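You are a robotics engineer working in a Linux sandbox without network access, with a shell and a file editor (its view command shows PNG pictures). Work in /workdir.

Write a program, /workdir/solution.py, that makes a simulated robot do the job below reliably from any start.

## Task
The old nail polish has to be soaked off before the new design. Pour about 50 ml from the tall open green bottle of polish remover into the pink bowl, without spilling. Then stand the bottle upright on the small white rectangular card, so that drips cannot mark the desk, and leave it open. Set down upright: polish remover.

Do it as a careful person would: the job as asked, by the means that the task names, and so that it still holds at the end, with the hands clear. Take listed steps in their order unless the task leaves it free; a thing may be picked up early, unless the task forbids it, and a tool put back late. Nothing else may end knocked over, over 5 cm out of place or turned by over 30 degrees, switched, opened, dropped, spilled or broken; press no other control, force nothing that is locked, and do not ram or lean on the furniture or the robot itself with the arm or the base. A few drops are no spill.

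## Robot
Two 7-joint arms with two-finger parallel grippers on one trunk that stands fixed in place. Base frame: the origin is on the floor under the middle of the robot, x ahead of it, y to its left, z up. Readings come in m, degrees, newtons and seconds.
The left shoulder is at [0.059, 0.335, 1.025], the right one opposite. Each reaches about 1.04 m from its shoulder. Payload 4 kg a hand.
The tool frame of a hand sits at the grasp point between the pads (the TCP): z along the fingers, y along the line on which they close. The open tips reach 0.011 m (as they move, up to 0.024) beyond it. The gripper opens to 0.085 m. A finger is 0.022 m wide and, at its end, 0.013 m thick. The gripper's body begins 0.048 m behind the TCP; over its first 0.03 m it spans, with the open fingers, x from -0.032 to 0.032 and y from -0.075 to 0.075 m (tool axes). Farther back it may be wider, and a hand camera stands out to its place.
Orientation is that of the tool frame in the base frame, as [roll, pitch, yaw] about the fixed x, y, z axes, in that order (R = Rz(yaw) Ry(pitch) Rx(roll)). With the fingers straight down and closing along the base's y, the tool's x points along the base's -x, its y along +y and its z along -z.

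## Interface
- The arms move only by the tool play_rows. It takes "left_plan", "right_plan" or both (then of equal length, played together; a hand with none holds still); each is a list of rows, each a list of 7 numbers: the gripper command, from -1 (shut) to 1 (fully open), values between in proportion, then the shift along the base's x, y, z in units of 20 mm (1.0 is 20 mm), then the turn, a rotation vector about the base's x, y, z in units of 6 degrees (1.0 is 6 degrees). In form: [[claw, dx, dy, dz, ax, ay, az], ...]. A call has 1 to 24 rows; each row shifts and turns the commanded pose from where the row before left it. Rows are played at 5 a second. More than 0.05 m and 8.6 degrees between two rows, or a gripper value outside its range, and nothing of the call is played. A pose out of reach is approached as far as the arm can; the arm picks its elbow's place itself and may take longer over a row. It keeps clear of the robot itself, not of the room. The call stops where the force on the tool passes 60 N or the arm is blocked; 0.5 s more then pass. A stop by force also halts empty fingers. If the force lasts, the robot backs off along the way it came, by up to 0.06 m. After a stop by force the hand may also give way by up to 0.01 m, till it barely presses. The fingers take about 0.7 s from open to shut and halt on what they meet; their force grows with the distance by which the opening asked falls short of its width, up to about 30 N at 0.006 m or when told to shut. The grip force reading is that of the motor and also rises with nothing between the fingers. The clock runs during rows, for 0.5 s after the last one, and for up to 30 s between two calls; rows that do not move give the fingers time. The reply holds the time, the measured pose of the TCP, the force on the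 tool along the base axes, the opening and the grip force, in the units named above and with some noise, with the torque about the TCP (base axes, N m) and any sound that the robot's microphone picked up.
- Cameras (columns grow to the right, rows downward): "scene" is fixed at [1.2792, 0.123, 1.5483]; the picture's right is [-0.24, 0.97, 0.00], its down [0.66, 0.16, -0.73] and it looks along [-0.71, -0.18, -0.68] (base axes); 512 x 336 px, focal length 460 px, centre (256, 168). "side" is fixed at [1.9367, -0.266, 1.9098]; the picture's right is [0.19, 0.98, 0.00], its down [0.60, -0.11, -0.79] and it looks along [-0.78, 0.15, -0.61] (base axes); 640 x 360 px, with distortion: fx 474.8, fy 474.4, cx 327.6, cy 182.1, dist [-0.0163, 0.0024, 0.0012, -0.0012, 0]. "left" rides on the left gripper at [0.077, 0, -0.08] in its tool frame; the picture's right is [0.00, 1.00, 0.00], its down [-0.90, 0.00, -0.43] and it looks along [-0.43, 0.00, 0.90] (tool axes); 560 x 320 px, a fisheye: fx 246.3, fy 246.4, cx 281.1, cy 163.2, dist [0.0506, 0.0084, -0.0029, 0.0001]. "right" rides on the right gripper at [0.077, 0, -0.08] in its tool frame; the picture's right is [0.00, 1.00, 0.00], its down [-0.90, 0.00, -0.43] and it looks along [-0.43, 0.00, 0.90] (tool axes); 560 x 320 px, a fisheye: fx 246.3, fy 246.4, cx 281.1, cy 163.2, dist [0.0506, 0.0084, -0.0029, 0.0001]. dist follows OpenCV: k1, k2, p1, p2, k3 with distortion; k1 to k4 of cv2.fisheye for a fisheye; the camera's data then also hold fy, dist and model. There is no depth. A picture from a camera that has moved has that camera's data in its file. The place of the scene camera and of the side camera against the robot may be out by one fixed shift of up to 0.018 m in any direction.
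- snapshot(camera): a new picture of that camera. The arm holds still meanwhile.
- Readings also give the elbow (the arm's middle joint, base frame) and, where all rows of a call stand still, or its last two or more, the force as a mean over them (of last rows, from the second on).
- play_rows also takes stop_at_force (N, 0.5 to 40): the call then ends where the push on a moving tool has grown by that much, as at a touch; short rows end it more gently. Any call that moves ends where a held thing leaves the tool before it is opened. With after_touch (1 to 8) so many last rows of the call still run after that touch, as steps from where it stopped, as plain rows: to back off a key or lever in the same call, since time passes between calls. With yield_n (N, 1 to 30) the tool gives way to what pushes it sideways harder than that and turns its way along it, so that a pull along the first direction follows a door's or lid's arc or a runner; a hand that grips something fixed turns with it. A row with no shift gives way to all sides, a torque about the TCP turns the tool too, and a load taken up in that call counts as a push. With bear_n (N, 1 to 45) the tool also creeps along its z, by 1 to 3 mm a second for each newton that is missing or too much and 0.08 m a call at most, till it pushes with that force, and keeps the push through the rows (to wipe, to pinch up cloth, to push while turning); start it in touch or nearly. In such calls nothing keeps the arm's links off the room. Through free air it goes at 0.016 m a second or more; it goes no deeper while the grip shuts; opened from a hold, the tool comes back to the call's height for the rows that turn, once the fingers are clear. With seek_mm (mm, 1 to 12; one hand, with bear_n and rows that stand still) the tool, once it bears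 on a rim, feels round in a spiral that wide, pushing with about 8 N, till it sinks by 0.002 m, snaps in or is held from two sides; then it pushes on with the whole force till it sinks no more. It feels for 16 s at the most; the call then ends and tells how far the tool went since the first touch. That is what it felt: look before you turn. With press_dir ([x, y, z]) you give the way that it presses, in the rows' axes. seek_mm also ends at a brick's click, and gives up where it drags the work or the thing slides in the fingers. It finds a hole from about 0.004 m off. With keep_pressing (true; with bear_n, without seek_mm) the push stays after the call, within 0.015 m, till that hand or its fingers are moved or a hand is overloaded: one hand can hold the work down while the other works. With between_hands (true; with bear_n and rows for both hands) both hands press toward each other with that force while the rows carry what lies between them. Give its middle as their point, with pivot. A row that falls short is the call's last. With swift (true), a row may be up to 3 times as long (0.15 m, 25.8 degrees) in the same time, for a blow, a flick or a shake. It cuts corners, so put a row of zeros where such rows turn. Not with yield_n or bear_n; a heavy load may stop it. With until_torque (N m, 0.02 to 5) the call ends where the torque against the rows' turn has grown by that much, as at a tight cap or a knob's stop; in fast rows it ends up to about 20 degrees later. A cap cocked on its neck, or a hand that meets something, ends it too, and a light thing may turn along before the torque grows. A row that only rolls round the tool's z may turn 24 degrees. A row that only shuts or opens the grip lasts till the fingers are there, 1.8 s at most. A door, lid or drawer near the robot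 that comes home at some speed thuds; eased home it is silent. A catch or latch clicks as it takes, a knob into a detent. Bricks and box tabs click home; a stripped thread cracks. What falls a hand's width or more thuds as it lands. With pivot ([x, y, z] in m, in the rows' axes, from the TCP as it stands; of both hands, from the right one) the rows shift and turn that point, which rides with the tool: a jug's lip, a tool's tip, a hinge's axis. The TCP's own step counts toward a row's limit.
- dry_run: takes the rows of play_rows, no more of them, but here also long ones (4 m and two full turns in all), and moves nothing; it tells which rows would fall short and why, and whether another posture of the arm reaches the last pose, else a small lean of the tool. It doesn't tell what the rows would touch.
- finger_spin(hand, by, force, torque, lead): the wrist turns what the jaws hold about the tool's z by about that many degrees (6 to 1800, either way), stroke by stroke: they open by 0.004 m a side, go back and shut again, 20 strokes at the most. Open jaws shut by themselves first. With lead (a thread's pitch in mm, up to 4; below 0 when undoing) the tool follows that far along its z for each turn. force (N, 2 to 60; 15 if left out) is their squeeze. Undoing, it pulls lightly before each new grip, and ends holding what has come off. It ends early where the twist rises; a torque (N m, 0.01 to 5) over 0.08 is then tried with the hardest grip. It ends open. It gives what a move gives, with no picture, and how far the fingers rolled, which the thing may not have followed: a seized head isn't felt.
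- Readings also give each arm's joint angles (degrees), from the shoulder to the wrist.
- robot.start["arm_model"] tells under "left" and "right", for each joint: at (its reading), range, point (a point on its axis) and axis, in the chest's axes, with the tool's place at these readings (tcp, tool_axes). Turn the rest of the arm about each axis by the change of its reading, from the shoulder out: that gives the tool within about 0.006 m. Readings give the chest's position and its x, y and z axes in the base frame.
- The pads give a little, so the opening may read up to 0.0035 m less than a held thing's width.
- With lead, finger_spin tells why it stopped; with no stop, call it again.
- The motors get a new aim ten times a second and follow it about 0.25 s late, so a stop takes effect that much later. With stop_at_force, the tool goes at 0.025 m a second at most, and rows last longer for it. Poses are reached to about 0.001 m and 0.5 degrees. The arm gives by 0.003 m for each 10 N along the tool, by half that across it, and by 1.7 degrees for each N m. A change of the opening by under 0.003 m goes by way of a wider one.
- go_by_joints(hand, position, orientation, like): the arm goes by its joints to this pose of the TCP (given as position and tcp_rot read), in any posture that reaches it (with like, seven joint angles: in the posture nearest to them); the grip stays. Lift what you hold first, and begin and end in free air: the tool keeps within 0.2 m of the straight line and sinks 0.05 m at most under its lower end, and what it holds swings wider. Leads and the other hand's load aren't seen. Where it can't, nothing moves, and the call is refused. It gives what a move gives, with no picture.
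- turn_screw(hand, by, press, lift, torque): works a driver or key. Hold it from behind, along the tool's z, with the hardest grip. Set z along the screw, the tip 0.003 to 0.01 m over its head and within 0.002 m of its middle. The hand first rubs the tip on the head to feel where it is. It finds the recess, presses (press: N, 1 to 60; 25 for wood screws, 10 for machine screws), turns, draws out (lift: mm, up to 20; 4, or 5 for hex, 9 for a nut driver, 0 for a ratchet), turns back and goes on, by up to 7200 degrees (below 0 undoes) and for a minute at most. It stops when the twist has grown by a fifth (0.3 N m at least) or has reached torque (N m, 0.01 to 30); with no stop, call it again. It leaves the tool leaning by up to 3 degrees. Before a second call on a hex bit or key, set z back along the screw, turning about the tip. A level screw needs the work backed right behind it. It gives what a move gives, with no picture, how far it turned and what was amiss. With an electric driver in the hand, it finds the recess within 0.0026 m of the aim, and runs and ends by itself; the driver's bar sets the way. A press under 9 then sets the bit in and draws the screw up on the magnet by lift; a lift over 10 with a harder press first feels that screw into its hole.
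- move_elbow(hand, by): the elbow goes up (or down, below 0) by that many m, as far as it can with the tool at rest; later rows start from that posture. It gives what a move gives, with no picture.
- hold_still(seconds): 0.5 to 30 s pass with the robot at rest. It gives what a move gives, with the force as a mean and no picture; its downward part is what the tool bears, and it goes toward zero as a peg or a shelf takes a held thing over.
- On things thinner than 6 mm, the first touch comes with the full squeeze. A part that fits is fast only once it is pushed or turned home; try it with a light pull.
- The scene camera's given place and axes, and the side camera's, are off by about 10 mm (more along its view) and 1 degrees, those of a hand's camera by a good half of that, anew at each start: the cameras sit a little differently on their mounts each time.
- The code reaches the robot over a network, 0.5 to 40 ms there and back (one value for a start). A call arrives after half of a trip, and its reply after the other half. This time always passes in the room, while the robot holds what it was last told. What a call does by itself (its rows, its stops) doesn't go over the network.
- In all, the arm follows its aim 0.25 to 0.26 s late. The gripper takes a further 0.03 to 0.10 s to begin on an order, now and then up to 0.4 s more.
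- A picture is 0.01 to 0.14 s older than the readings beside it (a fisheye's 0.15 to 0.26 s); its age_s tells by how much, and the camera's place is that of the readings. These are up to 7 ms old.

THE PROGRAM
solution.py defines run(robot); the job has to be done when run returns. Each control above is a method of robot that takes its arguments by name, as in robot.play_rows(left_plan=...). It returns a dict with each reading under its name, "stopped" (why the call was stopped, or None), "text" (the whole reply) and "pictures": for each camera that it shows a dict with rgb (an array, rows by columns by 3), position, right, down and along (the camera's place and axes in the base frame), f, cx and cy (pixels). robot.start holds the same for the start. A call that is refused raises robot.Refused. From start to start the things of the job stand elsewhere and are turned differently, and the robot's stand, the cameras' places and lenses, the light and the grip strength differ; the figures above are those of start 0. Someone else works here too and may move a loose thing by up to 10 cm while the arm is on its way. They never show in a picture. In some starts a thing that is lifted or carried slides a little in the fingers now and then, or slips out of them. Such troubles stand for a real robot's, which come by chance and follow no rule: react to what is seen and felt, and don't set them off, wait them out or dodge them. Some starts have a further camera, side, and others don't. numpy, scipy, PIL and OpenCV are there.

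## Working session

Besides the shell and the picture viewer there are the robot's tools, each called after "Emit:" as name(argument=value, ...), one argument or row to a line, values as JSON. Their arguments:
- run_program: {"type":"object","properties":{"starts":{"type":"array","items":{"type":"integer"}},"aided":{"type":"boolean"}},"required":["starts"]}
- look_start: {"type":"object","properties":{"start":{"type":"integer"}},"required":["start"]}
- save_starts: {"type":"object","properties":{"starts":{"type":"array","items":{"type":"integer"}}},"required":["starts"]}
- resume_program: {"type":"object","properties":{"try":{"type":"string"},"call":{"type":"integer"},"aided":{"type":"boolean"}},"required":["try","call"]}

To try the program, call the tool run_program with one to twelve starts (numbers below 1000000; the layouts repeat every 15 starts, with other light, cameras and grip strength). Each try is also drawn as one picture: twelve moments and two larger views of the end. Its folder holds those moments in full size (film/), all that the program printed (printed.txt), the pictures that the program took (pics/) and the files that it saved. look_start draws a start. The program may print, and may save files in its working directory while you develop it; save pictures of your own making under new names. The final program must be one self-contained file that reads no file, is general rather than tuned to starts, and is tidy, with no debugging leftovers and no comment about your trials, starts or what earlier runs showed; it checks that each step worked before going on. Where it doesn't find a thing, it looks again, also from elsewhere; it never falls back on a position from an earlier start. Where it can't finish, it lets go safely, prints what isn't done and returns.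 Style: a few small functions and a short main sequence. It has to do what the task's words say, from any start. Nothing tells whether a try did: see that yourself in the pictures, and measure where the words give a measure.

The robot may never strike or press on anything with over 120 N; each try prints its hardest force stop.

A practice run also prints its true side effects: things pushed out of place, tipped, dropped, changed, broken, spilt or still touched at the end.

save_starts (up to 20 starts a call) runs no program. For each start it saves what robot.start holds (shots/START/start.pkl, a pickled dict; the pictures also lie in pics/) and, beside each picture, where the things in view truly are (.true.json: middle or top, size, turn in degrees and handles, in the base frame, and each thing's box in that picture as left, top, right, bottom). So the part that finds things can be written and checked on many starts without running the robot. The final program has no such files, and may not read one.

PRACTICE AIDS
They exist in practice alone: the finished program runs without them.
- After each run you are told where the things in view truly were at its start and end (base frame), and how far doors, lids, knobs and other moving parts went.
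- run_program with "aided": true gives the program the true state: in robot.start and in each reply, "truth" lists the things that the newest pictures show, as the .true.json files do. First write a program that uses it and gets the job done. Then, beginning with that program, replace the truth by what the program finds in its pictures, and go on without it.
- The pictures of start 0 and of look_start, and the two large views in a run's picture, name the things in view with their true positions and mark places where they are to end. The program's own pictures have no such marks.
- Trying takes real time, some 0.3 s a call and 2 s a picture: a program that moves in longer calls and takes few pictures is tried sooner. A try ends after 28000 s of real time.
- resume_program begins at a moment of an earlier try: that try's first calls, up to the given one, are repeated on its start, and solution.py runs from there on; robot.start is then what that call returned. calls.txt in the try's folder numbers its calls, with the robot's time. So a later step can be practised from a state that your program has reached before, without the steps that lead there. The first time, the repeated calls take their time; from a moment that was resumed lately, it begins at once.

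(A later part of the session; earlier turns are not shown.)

View /workdir/pics/m_scene.png

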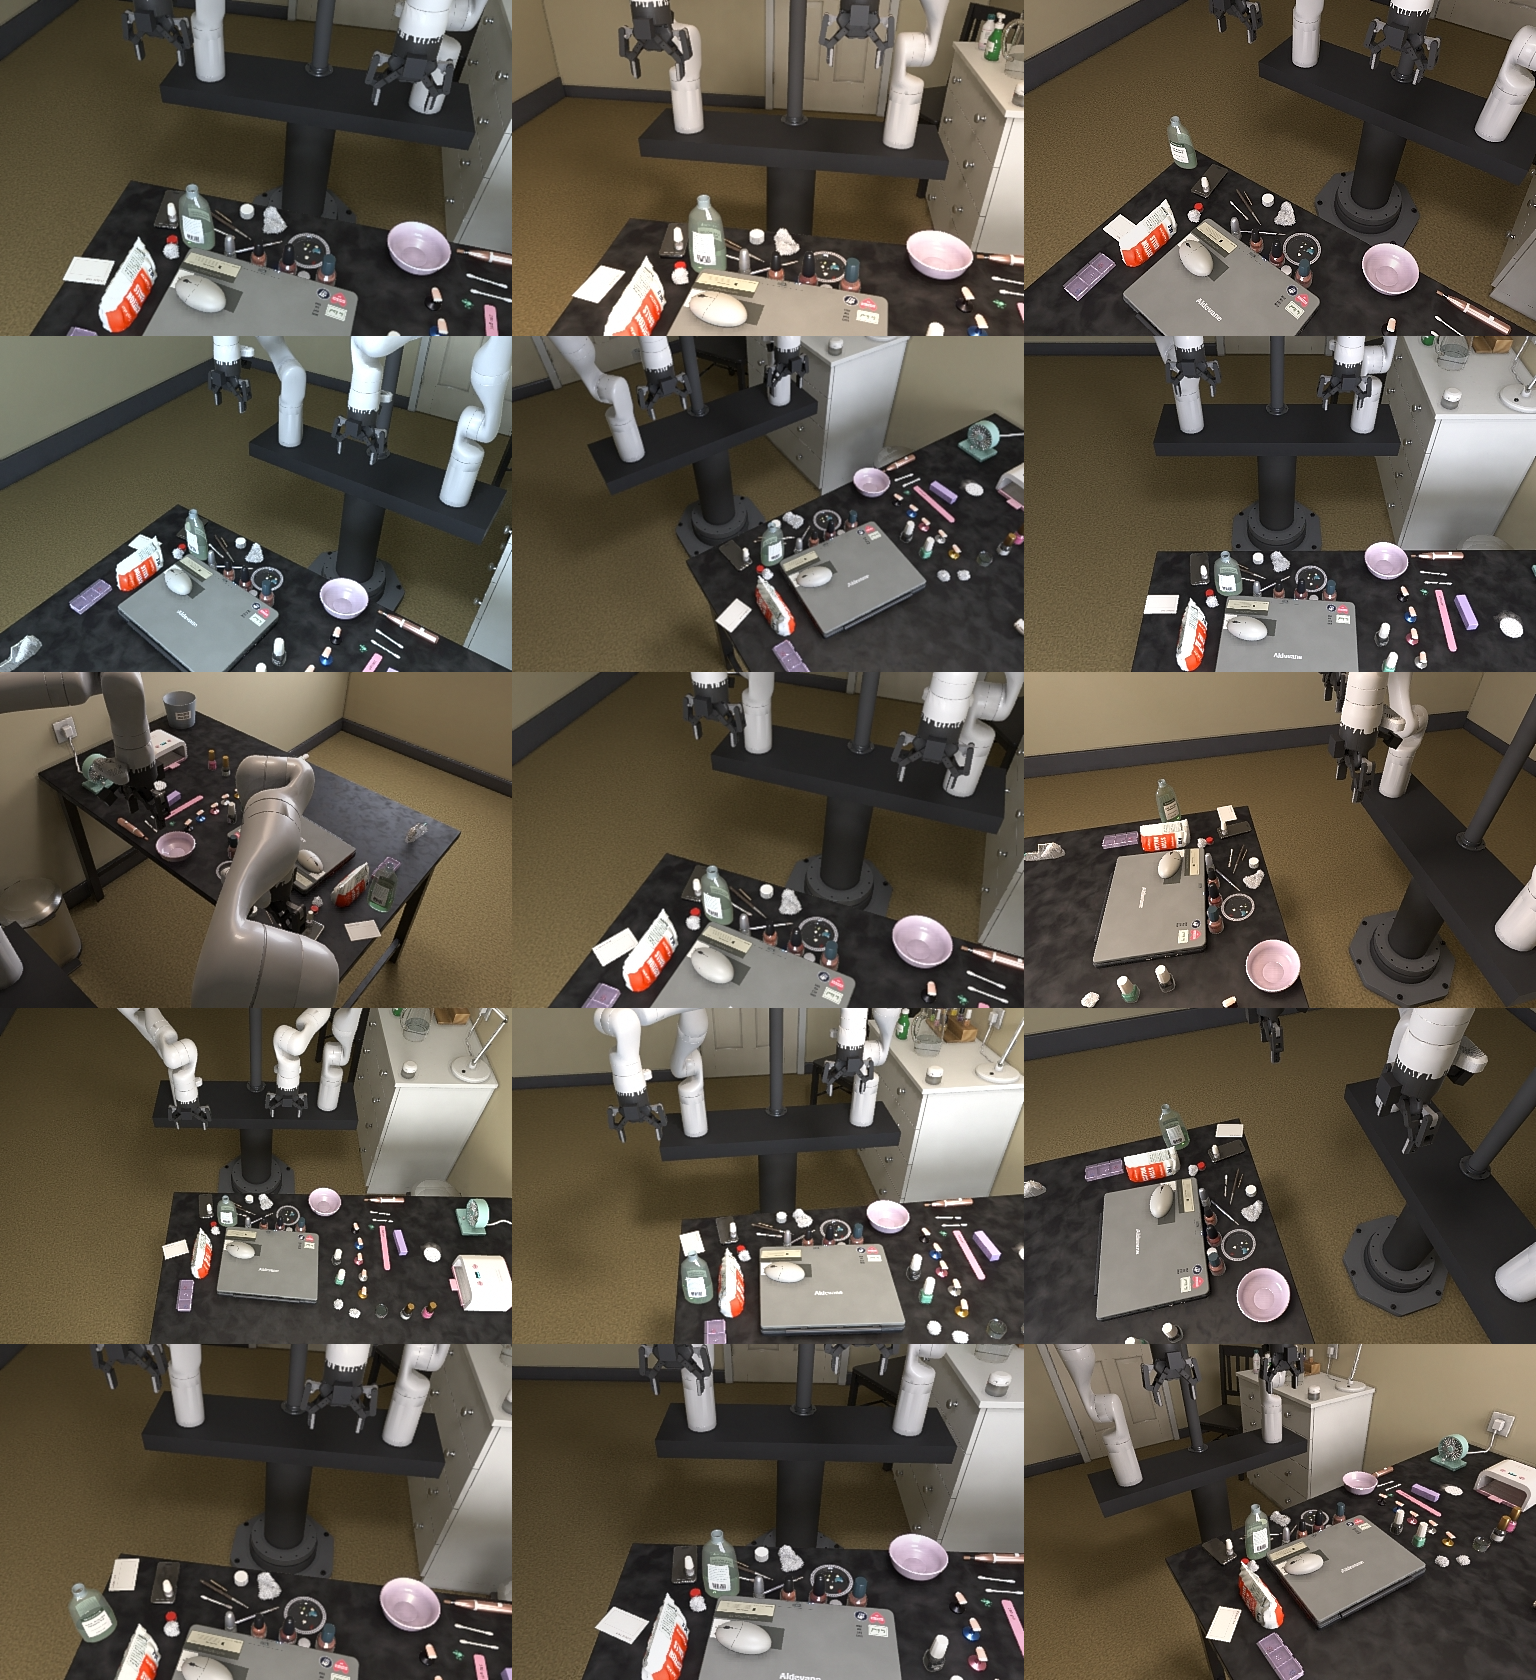

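View /workdir/pics/m_right.png

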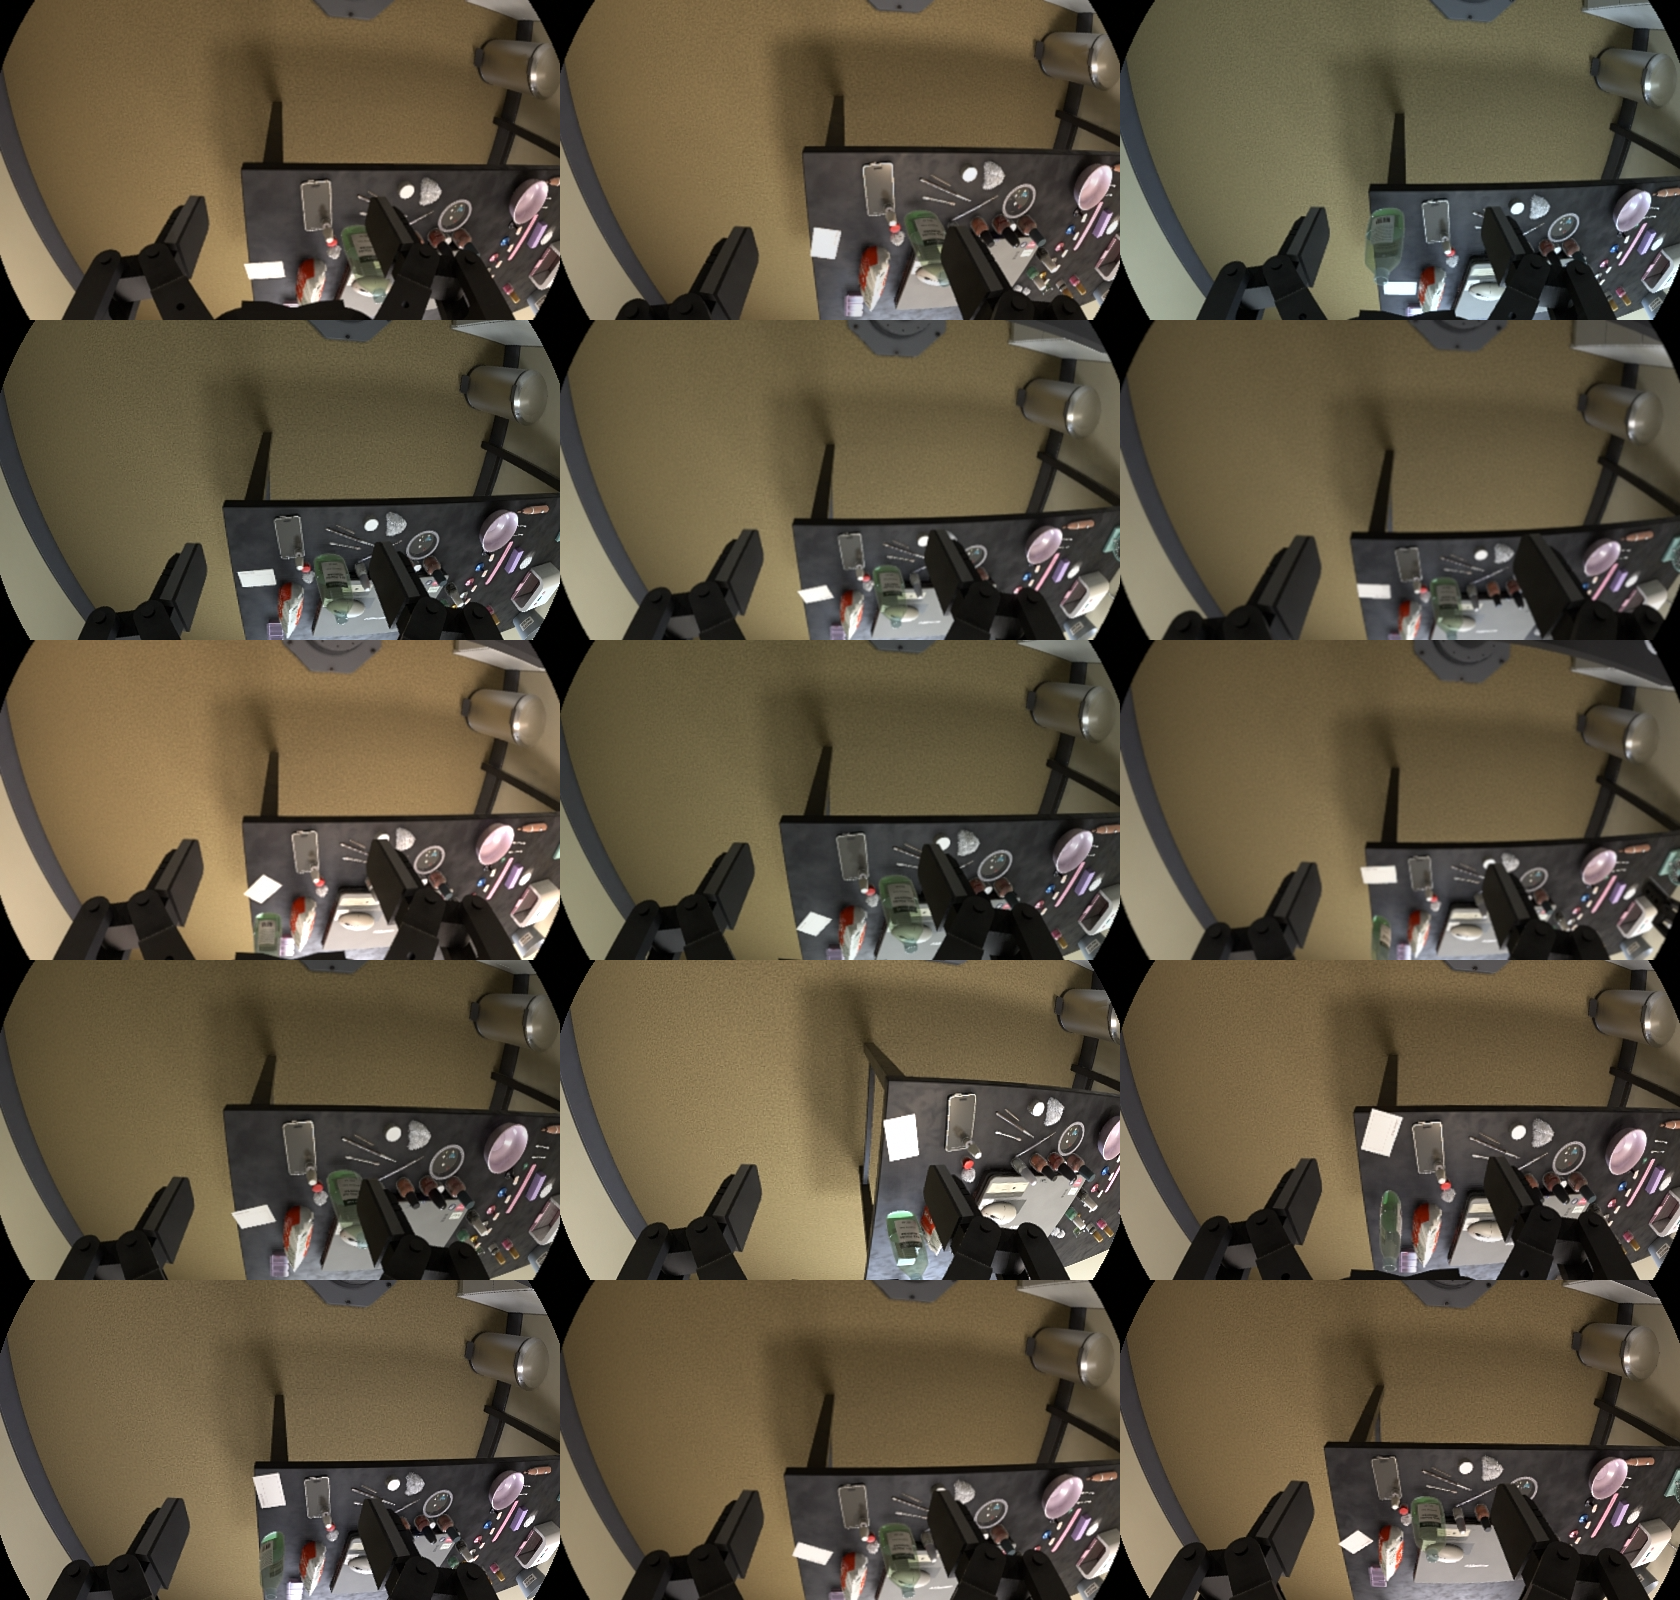

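```bash
cd /workdir; python -c "
from PIL import Image
import json
M=Image.new('RGB',(1500,1200))
for s in range(15):
    im=Image.open(f'shots/{s}/pics/000_scene.png')
    t=[t for t in json.load(open(f'shots/{s}/pics/000_scene.true.json'))['things'] if t['name'].startswith('polish rem')]
    if not t: continue
    b=t[0]['box']; cx,cy=(b[0]+b[2])//2,(b[1]+b[3])//2
    M.paste(im.crop((cx-37,cy-50,cx+38,cy+50)).resize((300,400),Image.LANCZOS),((s%5)*300,(s//5)*400))
M.save('pics/m_b.png')
"; python - <<'E'
import json,glob
for s in [0,2,9,10,12]:
    th={}
    for f in glob.glob(f'/workdir/shots/{s}/pics/*.true.json'):
        for t in json.load(open(f))['things']: th[t['name']]=t
    print(s)
    for n,t in th.items(): print('  ',n,t['centre'],t.get('size'),t.get('yaw'),t.get('foot_top_z'))
E
python -c "import numpy,scipy,cv2;print(numpy.__version__,scipy.__version__,cv2.__version__)"; python -c "import torch"; python -c "import matplotlib"; free -g
```

```text
0
   polish remover bottle [0.714, -0.136, 0.832] [0.074, 0.041, 0.165] -94.0 [0.75, 0.915]
   soaking bowl [0.64, 0.3, 0.773] [0.12, 0.117, 0.046] -90.0 [0.75, 0.796]
   colour test card [0.832, -0.325, 0.75] [0.085, 0.055, 0.001] -83.0 [0.75, 0.751]
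   top coat brush cap [0.678, -0.207, 0.79] [0.018, 0.018, 0.044] 170.0 [0.768, 0.812]
   mobile phone [0.645, -0.225, 0.756] [0.108, 0.052, 0.012] -172.0 [0.75, 0.762]
   base coat brush cap [0.745, 0.133, 0.794] [0.025, 0.025, 0.076] -174.0 [0.756, 0.832]
   top coat bottle [0.678, -0.207, 0.78] [0.019, 0.019, 0.037] 170.0 [0.762, 0.799]
   clear palette dish [0.682, 0.089, 0.756] [0.087, 0.085, 0.012] 161.0 [0.75, 0.762]
   red polish brush cap [0.737, 0.057, 0.796] [0.025, 0.025, 0.08] -165.0 [0.756, 0.836]
   base coat bottle [0.745, 0.133, 0.778] [0.037, 0.037, 0.056] -174.0 [0.75, 0.806]
   cotton wad [0.618, 0.0, 0.757] None None None
   black-footed practice nail [0.737, 0.335, 0.767] [0.031, 0.03, 0.034] 14.0 [0.75, 0.784]
   dotting tool [0.652, -0.092, 0.753] [0.131, 0.007, 0.006] 65.0 [0.75, 0.756]
   remover cap [0.61, -0.06, 0.759] [0.029, 0.029, 0.018] -90.0 [0.75, 0.768]
   silver glitter pot lid [0.75, 0.091, 0.764] [0.025, 0.025, 0.007] -90.0 [0.761, 0.768]
   red polish bottle [0.737, 0.057, 0.775] [0.035, 0.035, 0.05] -165.0 [0.75, 0.8]
2
   polish remover bottle [0.681, -0.326, 0.832] [0.074, 0.041, 0.165] 102.0 [0.75, 0.915]
   soaking bowl [0.68, 0.28, 0.773] [0.12, 0.117, 0.046] 163.0 [0.75, 0.796]
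   colour test card [0.929, -0.301, 0.75] [0.085, 0.055, 0.001] -91.0 [0.75, 0.751]
   top coat brush cap [0.728, -0.207, 0.79] [0.018, 0.018, 0.044] 170.0 [0.768, 0.812]
   mobile phone [0.695, -0.225, 0.756] [0.108, 0.052, 0.012] -172.0 [0.75, 0.762]
   top coat bottle [0.728, -0.207, 0.78] [0.019, 0.019, 0.037] 170.0 [0.762, 0.799]
   cotton wad [0.668, 0.0, 0.757] None None None
   remover cap [0.66, -0.06, 0.759] [0.029, 0.029, 0.018] -90.0 [0.75, 0.768]
   dotting tool [0.702, -0.092, 0.753] [0.131, 0.007, 0.006] 65.0 [0.75, 0.756]
   used cotton swab [0.724, -0.104, 0.753] [0.074, 0.006, 0.005] 75.0 [0.75, 0.755]
   red glitter pot lid [0.779, -0.188, 0.763] [0.021, 0.021, 0.007] -90.0 [0.76, 0.767]
   clear palette dish [0.732, 0.089, 0.756] [0.087, 0.085, 0.012] 161.0 [0.75, 0.762]
9
   polish remover bottle [0.714, -0.086, 0.832] [0.074, 0.041, 0.165] -94.0 [0.75, 0.915]
   soaking bowl [0.636, 0.276, 0.773] [0.12, 0.117, 0.046] 83.0 [0.75, 0.796]
   colour test card [0.828, -0.269, 0.75] [0.085, 0.055, 0.001] 110.0 [0.75, 0.751]
   top coat brush cap [0.678, -0.157, 0.79] [0.018, 0.018, 0.044] 170.0 [0.768, 0.812]
   mobile phone [0.645, -0.175, 0.756] [0.108, 0.052, 0.012] -172.0 [0.75, 0.762]
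   top coat bottle [0.678, -0.157, 0.78] [0.019, 0.019, 0.037] 170.0 [0.762, 0.799]
   cotton wad [0.618, 0.05, 0.757] None None None
   remover cap [0.61, -0.01, 0.759] [0.029, 0.029, 0.018] -90.0 [0.75, 0.768]
   dotting tool [0.652, -0.042, 0.753] [0.131, 0.007, 0.006] 65.0 [0.75, 0.756]
   red glitter pot lid [0.729, -0.138, 0.763] [0.021, 0.021, 0.007] -90.0 [0.76, 0.767]
   used cotton swab [0.674, -0.054, 0.753] [0.074, 0.006, 0.005] 75.0 [0.75, 0.755]
   red polish brush cap [0.737, 0.107, 0.796] [0.025, 0.025, 0.08] -165.0 [0.756, 0.836]
   clear palette dish [0.682, 0.139, 0.756] [0.087, 0.085, 0.012] 161.0 [0.75, 0.762]
   cotton ball [0.754, -0.13, 0.764] None None None
   coral polish brush cap [0.735, 0.048, 0.791] [0.022, 0.022, 0.068] 180.0 [0.756, 0.825]
   base coat brush cap [0.745, 0.183, 0.794] [0.025, 0.025, 0.076] -174.0 [0.756, 0.832]
10
   polish remover bottle [0.874, -0.301, 0.832] [0.074, 0.041, 0.165] -94.0 [0.75, 0.915]
   soaking bowl [0.668, 0.244, 0.773] [0.12, 0.117, 0.046] 2.0 [0.75, 0.796]
   colour test card [0.679, -0.326, 0.75] [0.085, 0.055, 0.001] 13.0 [0.75, 0.751]
   top coat brush cap [0.678, -0.207, 0.79] [0.018, 0.018, 0.044] 170.0 [0.768, 0.812]
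   mobile phone [0.645, -0.225, 0.756] [0.108, 0.052, 0.012] -172.0 [0.75, 0.762]
   top coat bottle [0.678, -0.207, 0.78] [0.019, 0.019, 0.037] 170.0 [0.762, 0.799]
   cotton wad [0.618, 0.0, 0.757] None None None
   base coat brush cap [0.745, 0.133, 0.794] [0.025, 0.025, 0.076] -174.0 [0.756, 0.832]
   red glitter pot lid [0.729, -0.188, 0.763] [0.021, 0.021, 0.007] -90.0 [0.76, 0.767]
   clear palette dish [0.682, 0.089, 0.756] [0.087, 0.085, 0.012] 161.0 [0.75, 0.762]
   red polish brush cap [0.737, 0.057, 0.796] [0.025, 0.025, 0.08] -165.0 [0.756, 0.836]
   remover cap [0.61, -0.06, 0.759] [0.029, 0.029, 0.018] -90.0 [0.75, 0.768]
   cotton ball [0.754, -0.18, 0.764] None None None
   coral polish brush cap [0.735, -0.002, 0.791] [0.022, 0.022, 0.068] 180.0 [0.756, 0.825]
   base coat bottle [0.745, 0.133, 0.778] [0.037, 0.037, 0.056] -174.0 [0.75, 0.806]
   red polish bottle [0.737, 0.057, 0.775] [0.035, 0.035, 0.05] -165.0 [0.75, 0.8]
12
   polish remover bottle [0.827, -0.325, 0.832] [0.074, 0.041, 0.165] 135.0 [0.75, 0.915]
   soaking bowl [0.69, 0.3, 0.773] [0.12, 0.117, 0.046] -90.0 [0.75, 0.796]
   colour test card [0.682, -0.328, 0.75] [0.085, 0.055, 0.001] -169.0 [0.75, 0.751]
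   cotton wad [0.668, 0.0, 0.757] None None None
   remover cap [0.66, -0.06, 0.759] [0.029, 0.029, 0.018] -90.0 [0.75, 0.768]
   clear palette dish [0.732, 0.089, 0.756] [0.087, 0.085, 0.012] 161.0 [0.75, 0.762]
   red polish brush cap [0.787, 0.057, 0.796] [0.025, 0.025, 0.08] -165.0 [0.756, 0.836]
   base coat brush cap [0.795, 0.133, 0.794] [0.025, 0.025, 0.076] -174.0 [0.756, 0.832]
   top coat brush cap [0.728, -0.207, 0.79] [0.018, 0.018, 0.044] 170.0 [0.768, 0.812]
   coral polish brush cap [0.785, -0.002, 0.791] [0.022, 0.022, 0.068] 180.0 [0.756, 0.825]
   mobile phone [0.695, -0.225, 0.756] [0.108, 0.052, 0.012] -172.0 [0.75, 0.762]
   dotting tool [0.702, -0.092, 0.753] [0.131, 0.007, 0.006] 65.0 [0.75, 0.756]
   top coat bottle [0.728, -0.207, 0.78] [0.019, 0.019, 0.037] 170.0 [0.762, 0.799]
   red polish bottle [0.787, 0.057, 0.775] [0.035, 0.035, 0.05] -165.0 [0.75, 0.8]
   base coat bottle [0.795, 0.133, 0.778] [0.037, 0.037, 0.056] -174.0 [0.75, 0.806]
   liner brush [0.746, -0.017, 0.753] [0.113, 0.007, 0.006] 120.0 [0.75, 0.756]
2.3.5 1.16.1 4.12.0
               total        used        free      shared  buff/cache   available
Mem:               3           0           3           0           0           3
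Swap:              0           0           0Traceback (most recent call last):
  File "<string>", line 1, in <module>
    import torch
ModuleNotFoundError: No module named 'torch'
Traceback (most recent call last):
  File "<string>", line 1, in <module>
    import matplotlib
ModuleNotFoundError: No module named 'matplotlib'
```

View /workdir/pics/m_b.png

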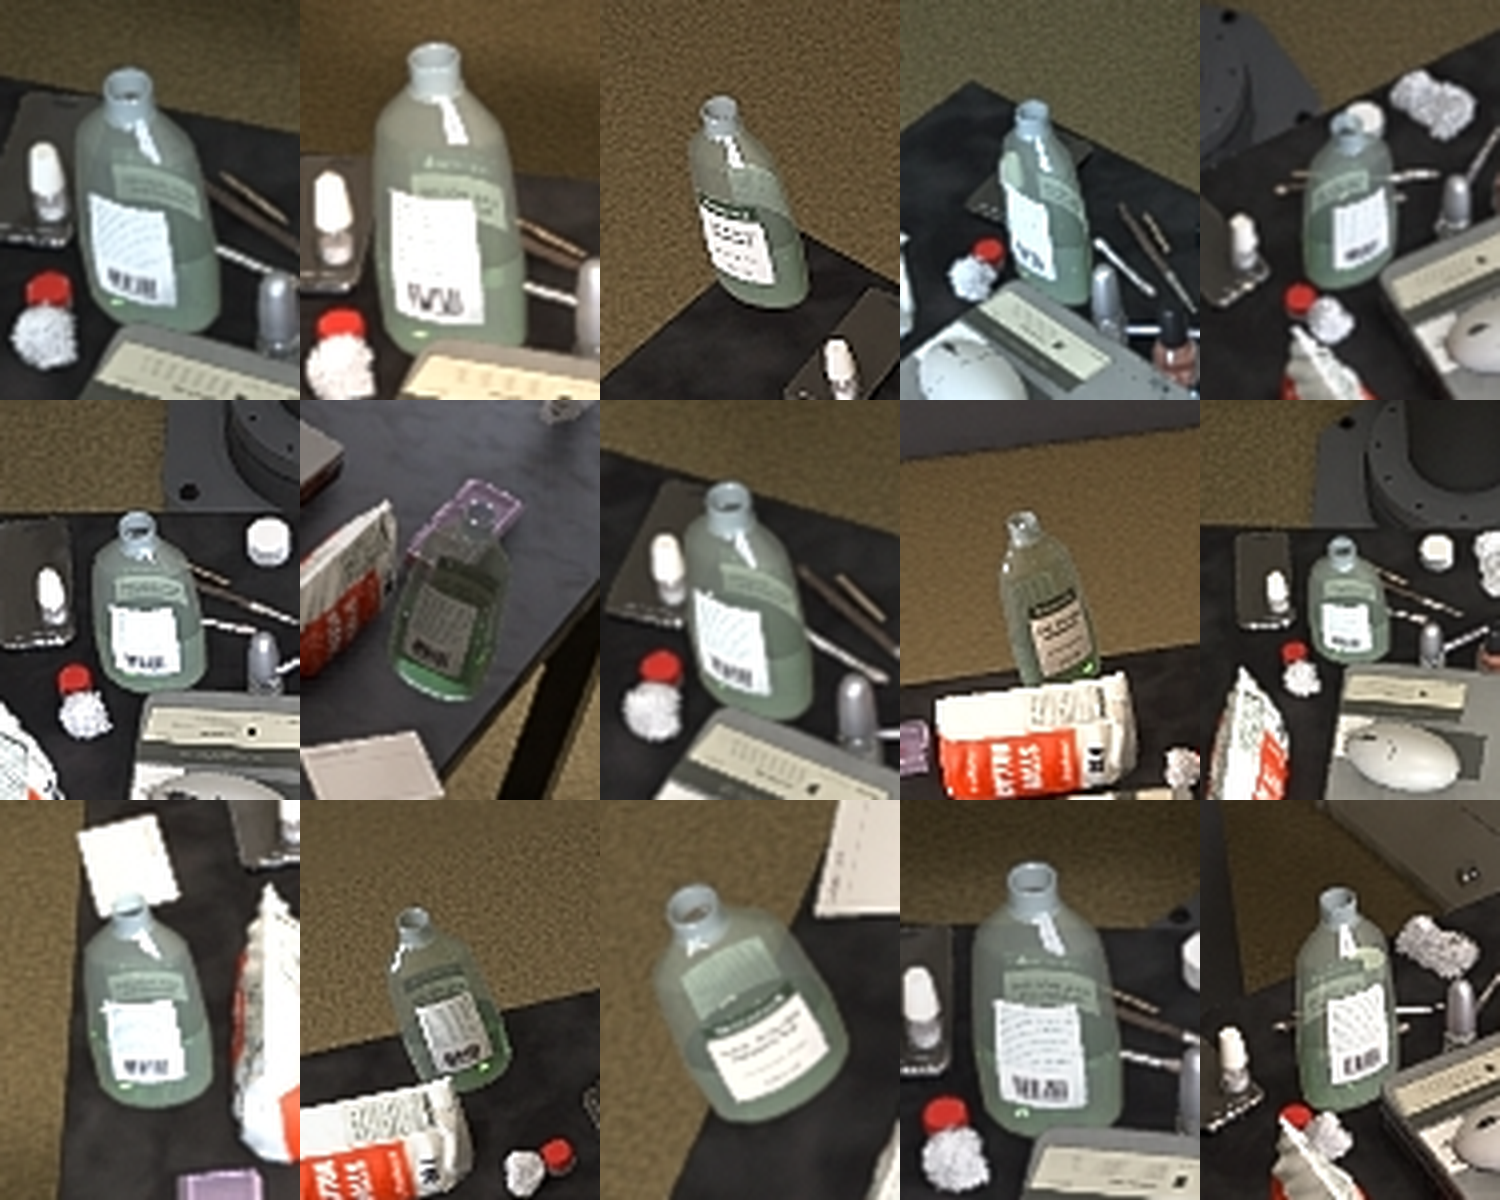

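```bash
cd /workdir; python - <<'E'
import pickle,numpy as np
from scipy.spatial.transform import Rotation as Ro
np.set_printoptions(precision=3,suppress=True,linewidth=200)
for s in range(15):
    st=pickle.load(open(f'shots/{s}/start.pkl','rb'))
    for h in ['right','left']:
        R=Ro.from_euler('xyz',st[h+'_tcp_rot'],degrees=True).as_matrix(); p=np.array(st[h+'_position'])
        c=st['pictures'][h]
        print(s,h,R.T@(c['position']-p),R.T@c['along'],R.T@c['right'],c['f'],c.get('model'),c['rgb'].shape,st[h+'_joint angles'],st[h+'_tcp_rot'])
E
```

```text
0 right [ 0.076  0.    -0.081] [-0.431 -0.001  0.902] [-0.002  1.     0.   ] 246.3 fisheye (320, 560, 3) [-41.5, 33.0, -77.0, 91.8, 32.5, 81.3, 141.4] [-180.0, 0.0, -180.0]
0 left [ 0.077 -0.    -0.081] [-0.431 -0.001  0.902] [-0.001  1.     0.   ] 246.3 fisheye (320, 560, 3) [-8.6, 25.0, -35.5, 83.2, 14.6, 76.5, 152.3] [-180.0, 0.0, 180.0]
1 right [ 0.077  0.001 -0.081] [-0.431  0.001  0.902] [ 0.001  1.    -0.001] 246.3 fisheye (320, 560, 3) [-25.6, 29.6, -62.9, 80.2, 26.2, 85.7, 144.0] [180.0, 0.0, 180.0]
1 left [ 0.077  0.001 -0.08 ] [-0.43   0.001  0.903] [ 0.001  1.    -0.   ] 246.3 fisheye (320, 560, 3) [-8.8, 18.0, -46.0, 82.4, 12.9, 85.0, 143.1] [-180.0, 0.0, -180.0]
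2 right [ 0.075 -0.001 -0.077] [-0.431  0.001  0.902] [ 0.001  1.    -0.   ] 246.3 fisheye (320, 560, 3) [-43.1, 32.1, -79.7, 88.3, 31.6, 85.9, 142.6] [-180.0, 0.0, -180.0]
2 left [ 0.077 -0.    -0.081] [-0.43   0.001  0.903] [0.001 1.    0.   ] 246.3 fisheye (320, 560, 3) [12.3, 18.9, -23.9, 75.7, 7.5, 87.0, 144.6] [180.0, 0.0, -180.0]
3 right [ 0.077 -0.    -0.08 ] [-0.43   0.002  0.903] [ 0.002  1.    -0.002] 246.3 fisheye (320, 560, 3) [-40.9, 28.2, -74.6, 84.3, 27.2, 87.8, 147.1] [180.0, 0.1, 179.9]
3 left [ 0.077  0.    -0.08 ] [-0.431  0.001  0.902] [ 0.001  1.    -0.001] 246.3 fisheye (320, 560, 3) [5.1, 20.6, -32.5, 85.0, 11.1, 77.7, 141.7] [-180.0, 0.0, 180.0]
4 right [ 0.078 -0.    -0.081] [-0.431 -0.001  0.902] [0.    1.    0.001] 246.3 fisheye (320, 560, 3) [-48.7, 21.5, -88.0, 89.4, 21.5, 89.7, 140.8] [179.9, 0.1, 179.9]
4 left [ 0.077  0.    -0.081] [-0.431 -0.001  0.902] [-0.001  1.     0.   ] 246.3 fisheye (320, 560, 3) [12.7, 19.9, -24.5, 77.1, 8.1, 84.7, 143.4] [-180.0, 0.0, -180.0]
5 right [ 0.077  0.001 -0.08 ] [-0.43   0.001  0.903] [-0.001  1.    -0.002] 246.3 fisheye (320, 560, 3) [-41.5, 17.7, -77.2, 87.1, 17.3, 88.8, 144.6] [-180.0, 0.1, 180.0]
5 left [ 0.077  0.    -0.08 ] [-0.43   0.001  0.903] [-0.001  1.    -0.001] 246.3 fisheye (320, 560, 3) [-4.6, 14.3, -35.4, 85.3, 8.3, 83.1, 149.1] [180.0, 0.0, -180.0]
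6 right [ 0.076 -0.    -0.08 ] [-0.431 -0.001  0.902] [0.001 1.    0.001] 246.3 fisheye (320, 560, 3) [-40.8, 18.3, -76.4, 89.7, 17.8, 86.0, 143.8] [-180.0, 0.1, 180.0]
6 left [ 0.077  0.    -0.08 ] [-0.432 -0.002  0.902] [0.    1.    0.002] 246.3 fisheye (320, 560, 3) [4.5, 16.1, -29.3, 76.4, 7.8, 89.4, 147.1] [180.0, 0.0, -180.0]
7 right [ 0.077  0.001 -0.08 ] [-0.43  -0.001  0.903] [-0.     1.     0.001] 246.3 fisheye (320, 560, 3) [-32.1, 33.0, -71.1, 86.1, 31.3, 83.1, 140.1] [180.0, 0.0, -180.0]
7 left [ 0.077  0.001 -0.081] [-0.43  -0.002  0.903] [0.    1.    0.003] 246.3 fisheye (320, 560, 3) [-3.2, 21.3, -24.5, 81.7, 8.8, 78.8, 158.5] [180.0, 0.0, 180.0]
8 right [ 0.078 -0.001 -0.081] [-0.431  0.     0.902] [0.001 1.    0.   ] 246.3 fisheye (320, 560, 3) [115.3, -26.7, 70.8, 91.9, 25.3, 96.8, 136.6] [180.0, 0.0, 180.0]
8 left [ 0.077 -0.    -0.081] [-0.43   0.001  0.903] [ 0.001  1.    -0.001] 246.3 fisheye (320, 560, 3) [28.8, 23.1, -8.0, 70.9, 3.1, 86.1, 143.6] [-179.9, 0.1, -180.0]
9 right [ 0.076  0.001 -0.08 ] [-0.43  -0.     0.903] [0. 1. 0.] 246.3 fisheye (320, 560, 3) [-18.1, 29.9, -55.6, 78.9, 24.5, 83.7, 143.6] [-180.0, 0.1, -180.0]
9 left [ 0.077  0.    -0.081] [-0.43   0.     0.903] [0.001 1.    0.   ] 246.3 fisheye (320, 560, 3) [4.7, 21.3, -35.1, 81.5, 12.2, 80.9, 140.2] [-180.0, 0.0, 180.0]
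10 right [ 0.078  0.    -0.081] [-0.432  0.001  0.902] [ 0.001  1.    -0.   ] 246.3 fisheye (320, 560, 3) [23.0, 37.3, 66.9, 75.0, -33.9, 88.6, -140.3] [180.0, 0.0, 180.0]
10 left [ 0.077 -0.    -0.08 ] [-0.432  0.     0.902] [0.001 1.    0.   ] 246.3 fisheye (320, 560, 3) [-4.5, 19.5, -43.3, 82.3, 13.4, 83.4, 141.3] [180.0, 0.0, -180.0]
11 right [ 0.076 -0.    -0.081] [-0.432  0.002  0.902] [ 0.001  1.    -0.001] 246.3 fisheye (320, 560, 3) [-44.6, 36.4, -80.4, 85.0, 35.8, 88.4, 145.2] [180.0, 0.0, 179.9]
11 left [ 0.076 -0.    -0.08 ] [-0.431  0.     0.902] [-0.     1.    -0.001] 246.3 fisheye (320, 560, 3) [36.5, 11.1, -2.8, 77.5, 0.5, 91.4, 140.7] [-180.0, 0.0, -180.0]
12 right [ 0.078 -0.    -0.08 ] [-0.431  0.001  0.902] [-0.     1.    -0.001] 246.3 fisheye (320, 560, 3) [-48.1, 29.4, -83.4, 83.8, 29.2, 92.1, 146.9] [-180.0, 0.0, 180.0]
12 left [ 0.077  0.    -0.081] [-0.431  0.001  0.902] [ 0.     1.    -0.001] 246.3 fisheye (320, 560, 3) [9.1, 22.4, -30.9, 82.0, 11.5, 78.8, 139.7] [-180.0, 0.0, 180.0]
13 right [ 0.077 -0.    -0.08 ] [-0.43   0.001  0.903] [-0.     1.    -0.002] 246.3 fisheye (320, 560, 3) [-44.4, 31.9, -79.7, 89.9, 31.5, 84.6, 143.2] [-180.0, 0.0, 180.0]
13 left [ 0.077 -0.    -0.08 ] [-0.429  0.001  0.903] [ 0.     1.    -0.001] 246.3 fisheye (320, 560, 3) [20.2, 22.0, -18.9, 70.0, 7.0, 89.1, 142.1] [-180.0, 0.0, 180.0]
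14 right [ 0.077 -0.001 -0.081] [-0.431  0.     0.902] [ 0.  1. -0.] 246.3 fisheye (320, 560, 3) [-23.8, 18.2, -62.6, 80.7, 16.1, 90.6, 142.6] [180.0, 0.0, 180.0]
14 left [ 0.077 -0.    -0.08 ] [-0.431  0.     0.902] [ 0.001  1.    -0.   ] 246.3 fisheye (320, 560, 3) [6.8, 18.0, -29.1, 77.3, 8.7, 86.9, 144.8] [180.0, 0.0, -180.0]
```

```bash
mkdir -p /workdir/dev; cd /workdir/dev; cat > kin.py <<'E'
import pickle,numpy as np
from scipy.spatial.transform import Rotation as Ro
from scipy.optimize import least_squares
np.set_printoptions(precision=3,suppress=True,linewidth=200)
st=pickle.load(open('/workdir/shots/0/start.pkl','rb'))
def fk(q,h='right',pts=False):
    m=st['arm_model'][h]; R=np.eye(3); t=np.zeros(3); P=[]
    for i in range(7):
        a=np.array(m['axis'][i]); p=np.array(m['point'][i]); P.append(R@p+t+[0,0,1.025])
        r=Ro.from_rotvec(a/np.linalg.norm(a)*np.radians(q[i]-m['at'][i])).as_matrix()
        t=t+R@(p-r@p); R=R@r
    out=(R@m['tcp']+t+[0,0,1.025], R@np.array(m['tool_axes']).T)
    return out+(np.array(P),) if pts else out
def tool(head,pitch,roll=0):
    base=np.array([[0,0,1],[0,-1,0],[1,0,0.]])
    return Ro.from_euler('ZYX',[head,pitch,roll],degrees=True).as_matrix()@base
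def ik(p,R,q0,h='right'):
    rng=np.array(st['arm_model'][h]['range'])
    def f(q):
        pp,RR=fk(q,h)
        return np.r_[(pp-p)*1000,Ro.from_matrix(RR@R.T).as_rotvec()*200,(q-q0)*0.002]
    r=least_squares(f,np.clip(q0,rng[:,0]+1,rng[:,1]-1),bounds=(rng[:,0],rng[:,1]))
    return r.x,np.linalg.norm(r.fun[:6])
if __name__=='__main__':
    s=pickle.load(open('/workdir/shots/10/start.pkl','rb'))
    print(fk(s['right_joint angles']),s['right_position'])
    q0=np.array([0,30,0,90,0,30,-90.])
    for p,hd,pt,rl in [((.55,-.25,1.05),0,45,0),((.7,-.45,1.05),50,45,0),((.65,0,1.05),-40,45,0),((.714,-.136,.85),0,20,0),((.714,-.136,.85),86,20,0),((.68,-.326,.85),12,20,0),((.617,-.36,.85),-18,20,0),((.617,-.36,.85),72,20,0),((.93,-.3,.85),0,20,0),((.62,.336,.9),45,20,0),((.62,.336,.9),45,20,90)]:
        q,e=ik(np.array(p),tool(hd,pt,rl),q0); P=fk(q,pts=True)[2]; print(p,hd,pt,rl,q.round(),round(e,1),P[3],P[5])
E
python kin.py
```

```text
(array([ 0.548, -0.434,  1.036]), array([[-1.   ,  0.   ,  0.001],
       [ 0.   ,  1.   , -0.   ],
       [-0.001, -0.   , -1.   ]])) [0.5478, -0.4334, 1.0356]
(0.55, -0.25, 1.05) 0 45 0 [  9.   3.  -8. 121.  45.  17. -56.] 0.0 [ 0.084 -0.332  1.445] [ 0.331 -0.25   1.269]
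(0.7, -0.45, 1.05) 50 45 0 [-55.  54. -65.  63.   9.  62.  62.] 0.0 [ 0.245 -0.614  1.274] [ 0.559 -0.618  1.269]
(0.65, 0, 1.05) -40 45 0 [ 54.  50.  16.  47.  33.  81. -88.] 0.0 [ 0.254 -0.074  1.297] [0.482 0.141 1.269]
(0.714, -0.136, 0.85) 0 20 0 [ 59.  66.  47. 114. -15. -43. -41.] 0.0 [ 0.264 -0.001  1.191] [ 0.423 -0.136  0.956]
(0.714, -0.136, 0.85) 86 20 0 [ -3.  72.  13.  58.  98. -87. -49.] 0.0 [ 0.459 -0.359  1.154] [ 0.694 -0.426  0.956]
(0.68, -0.326, 0.85) 12 20 0 [  3.  55.  18. 126.  23. -76. -14.] 0.0 [ 0.407 -0.315  1.262] [ 0.396 -0.387  0.956]
(0.617, -0.36, 0.85) -18 20 0 [ 44.  65.  43. 137. -17. -63. -44.] 0.0 [ 0.342 -0.071  1.199] [ 0.34  -0.27   0.956]
(0.617, -0.36, 0.85) 72 20 0 [-31.  64.   3.  81. 112. -84. -33.] 0.0 [ 0.379 -0.531  1.212] [ 0.527 -0.637  0.956]
(0.93, -0.3, 0.85) 0 20 0 [ 20.  69.  34.  77.   9. -32. -40.] 0.0 [ 0.433 -0.199  1.17 ] [ 0.639 -0.3    0.956]
(0.62, 0.336, 0.9) 45 20 0 [ 69.  64.  33.  77.   7. -26. -36.] 0.0 [0.201 0.021 1.209] [0.415 0.13  1.006]
(0.62, 0.336, 0.9) 45 20 90 [ 53.  60.   1.  77. -14. -27. -81.] 0.0 [ 0.284 -0.042  1.234] [0.414 0.13  1.006]
```

```bash
cd /workdir/dev; cat > base.py <<'E'
import pickle, time
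import numpy as np
from scipy.spatial.transform import Rotation as Rot

def tool(head,pitch,roll=0):
    base=np.array([[0,0,1],[0,-1,0],[1,0,0.]])
    return Rot.from_euler('ZYX',[head,pitch,roll],degrees=True)*Rot.from_matrix(base)

class Arm:
    def __init__(s,robot,hand='right'):
        s.robot,s.hand,s.last,s.grip=robot,hand,robot.start,1.0
    def pose(s):
        return np.array(s.last[s.hand+'_position']),Rot.from_euler('xyz',s.last[s.hand+'_tcp_rot'],degrees=True)
    def play(s,rows,**k):
        s.last=s.robot.play_rows(**{s.hand+'_plan':[[float(v) for v in r] for r in rows]},**k)
        if s.last['stopped']: print('STOPPED',s.last['stopped'])
        return s.last
    def move(s,p,R=None,speed=0.15,turn=25,**k):
        p0,R0=s.pose(); d=np.array(p)-p0; w=np.zeros(3) if R is None else (R*R0.inv()).as_rotvec(degrees=True)
        n=int(np.ceil(max(np.linalg.norm(d)/speed,np.linalg.norm(w)/turn)*5*1.5))+1
        st=np.diff((1-np.cos(np.linspace(0,np.pi,n+1)))/2)
        rows=[[s.grip,*(d*a/0.02),*(w*a/6)] for a in st]
        for i in range(0,n,24):
            s.play(rows[i:i+24],**k)
            if s.last['stopped']: break
        return s.last
    def jump(s,p,R,like=None):
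        k={} if like is None else dict(like=like)
        s.last=s.robot.go_by_joints(hand=s.hand,position=[float(v) for v in p],orientation=[float(v) for v in R.as_euler('xyz',degrees=True)],**k)
        return s.last
    def setgrip(s,g,n=5):
        s.grip=g; return s.play([[g,0,0,0,0,0,0]]*n)
    def hold(s,t):
        s.last=s.robot.hold_still(seconds=t); return s.last
    def snap(s,cam=None):
        s.last=s.robot.snapshot(camera=cam or s.hand); return s.last
E
cat > e1.py <<'E'
def run(robot):
    a=Arm(robot); log=[robot.start]
    t=time.time()
    r=a.jump((.55,-.25,1.05),tool(0,40),like=[0,30,0,110,0,-10,0]); print(r['text'],list(r),time.time()-t)
    log.append(a.snap()); print(a.last['text'],time.time()-t)
    for p,h,pt in [((.68,-.45,1.03),45,40),((.68,-.05,1.03),-35,40),((.6,.15,1.0),35,45)]:
        r=a.move(p,tool(h,pt)); print(r['text'],list(r),list(r['pictures']),time.time()-t)
        log.append(a.snap())
    for T in [1,1,1,1,5,5,5,5,20,20,20]:
        r=a.hold(T); print(T,r['right_contact_force'],r['right_wrist_torque'])
    print(r['text'])
    pickle.dump(log,open('log.pkl','wb'))
E
cat base.py e1.py > ../solution.py
```

```text
(no output)
```

Emit:
run_program(
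  starts=[0],
  aided=true,
)

```text
start 0: the program crashed; ended at 12 s after 2 calls; force stops 0; side effects: none; picture: runs/002_start0/film.png
truly, at the start (base frame, m): polish remover bottle middle [0.714, -0.136, 0.832], turned -94.0 degrees; soaking bowl middle [0.64, 0.3, 0.773], turned -90.0 degrees; colour test card middle [0.832, -0.325, 0.75], turned -83.0 degrees; top coat brush cap middle [0.678, -0.207, 0.79], turned 170.0 degrees; mobile phone middle [0.645, -0.225, 0.756], turned -172.0 degrees; base coat brush cap middle [0.745, 0.133, 0.794], turned -174.0 degrees; top coat bottle middle [0.678, -0.207, 0.78], turned 170.0 degrees; clear palette dish middle [0.682, 0.089, 0.756], turned 161.0 degrees; red polish brush cap middle [0.737, 0.057, 0.796], turned -165.0 degrees; base coat bottle middle [0.745, 0.133, 0.778], turned -174.0 degrees; cotton wad middle [0.618, 0.0, 0.757]; black-footed practice nail middle [0.737, 0.335, 0.767], turned 14.0 degrees; dotting tool middle [0.652, -0.092, 0.753], turned 65.0 degrees; remover cap middle [0.61, -0.06, 0.759], turned -90.0 degrees; silver glitter pot lid middle [0.75, 0.091, 0.764], turned -90.0 degrees; red polish bottle middle [0.737, 0.057, 0.775], turned -165.0 degrees
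truly, at the end (base frame, m): polish remover bottle middle [0.714, -0.136, 0.832], turned -94.0 degrees; soaking bowl middle [0.64, 0.3, 0.773], turned -90.0 degrees; colour test card middle [0.832, -0.325, 0.75], turned -83.0 degrees; top coat brush cap middle [0.678, -0.207, 0.79], turned 170.0 degrees; top coat bottle middle [0.678, -0.207, 0.78], turned 170.0 degrees; mobile phone middle [0.645, -0.225, 0.756], turned -172.0 degrees; base coat brush cap middle [0.745, 0.133, 0.794], turned -174.0 degrees; red glitter pot lid middle [0.729, -0.188, 0.763], turned -90.0 degrees; dotting tool middle [0.652, -0.092, 0.753], turned 65.0 degrees; clear palette dish middle [0.682, 0.089, 0.756], turned 161.0 degrees; remover cap middle [0.61, -0.06, 0.759], turned -90.0 degrees; used cotton swab middle [0.674, -0.104, 0.753], turned 75.0 degrees; red polish brush cap middle [0.737, 0.057, 0.796], turned -165.0 degrees; cotton ball middle [0.754, -0.18, 0.764]; white polish brush cap middle [0.738, -0.06, 0.792], turned 180.0 degrees; base coat bottle middle [0.745, 0.133, 0.778], turned -174.0 degrees
time: 12.2
left_position: [0.4993, 0.2144, 1.0264]
left_tcp_rot: [-180.0, 0.0, 180.0]
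left_contact_force: [0.7, 0.0, 0.1]
left_wrist_torque: [-0.01, 0.0, -0.01]
left_finger_gap: 0.0854
left_gripper_force: 0.1
left_joint angles: [-8.6, 25.0, -35.5, 83.1, 14.6, 76.5, 152.3]
left_elbow: [0.2298, 0.3633, 1.4095]
right_position: [0.5499, -0.25, 1.0503]
right_tcp_rot: [179.5, -49.8, 0.6]
right_contact_force: [0.0, -0.1, 0.8]
right_wrist_torque: [0.0, 0.03, 0.01]
right_finger_gap: 0.0855
right_gripper_force: 0.1
right_joint angles: [56.0, 2.1, 40.4, 126.7, 74.3, 11.5, -84.9]
right_elbow: [0.0761, -0.3194, 1.4453]
chest position: [0.0003, 0.0, 1.0249]
chest axes: [[1.0, 0.0, 0.0], [0.0, 1.0, 0.0], [0.0, 0.0, 1.0]] ['stopped', 'text', 'time', 'left_position', 'left_tcp_rot', 'left_contact_force', 'left_wrist_torque', 'left_finger_gap', 'left_gripper_force', 'left_joint angles', 'left_elbow', 'right_position', 'right_tcp_rot', 'right_contact_force', 'right_wrist_torque', 'right_finger_gap', 'right_gripper_force', 'right_joint angles', 'right_elbow', 'chest position', 'chest axes', 'truth', 'pictures'] 15.578137874603271
taken 17.860891103744507
Traceback (most recent call last):
  File "solution.py", line 43, in run
    r=a.move(p,tool(h,pt)); print(r['text'],list(r),list(r['pictures']),time.time()-t)
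  File "solution.py", line 19, in move
    p0,R0=s.pose(); d=np.array(p)-p0; w=np.zeros(3) if R is None else (R*R0.inv()).as_rotvec(degrees=True)
          ~~~~~~^^
  File "solution.py", line 13, in pose
    return np.array(s.last[s.hand+'_position']),Rot.from_euler('xyz',s.last[s.hand+'_tcp_rot'],degrees=True)
                    ~~~~~~^^^^^^^^^^^^^^^^^^^^
KeyError: 'right_position'
```

```bash
cd /workdir/dev; python - <<'E'
s=open('base.py').read()
s=s.replace("s.last=s.robot.snapshot(camera=cam or s.hand); return s.last","return {**s.last,**s.robot.snapshot(camera=cam or s.hand)}")
open('base.py','w').write(s)
E
sed -i "s/print(a.last\['text'\],time.time()-t)/print(time.time()-t)/; s/print(r\['text'\],list(r),list(r\['pictures'\]),time.time()-t)/print(r['right_position'],r['right_joint angles'],list(r['pictures']),time.time()-t)/; s/print(r\['text'\],list(r),time.time()-t)/print(time.time()-t)/" e1.py; cat base.py e1.py > ../solution.py
```

```text
(no output)
```

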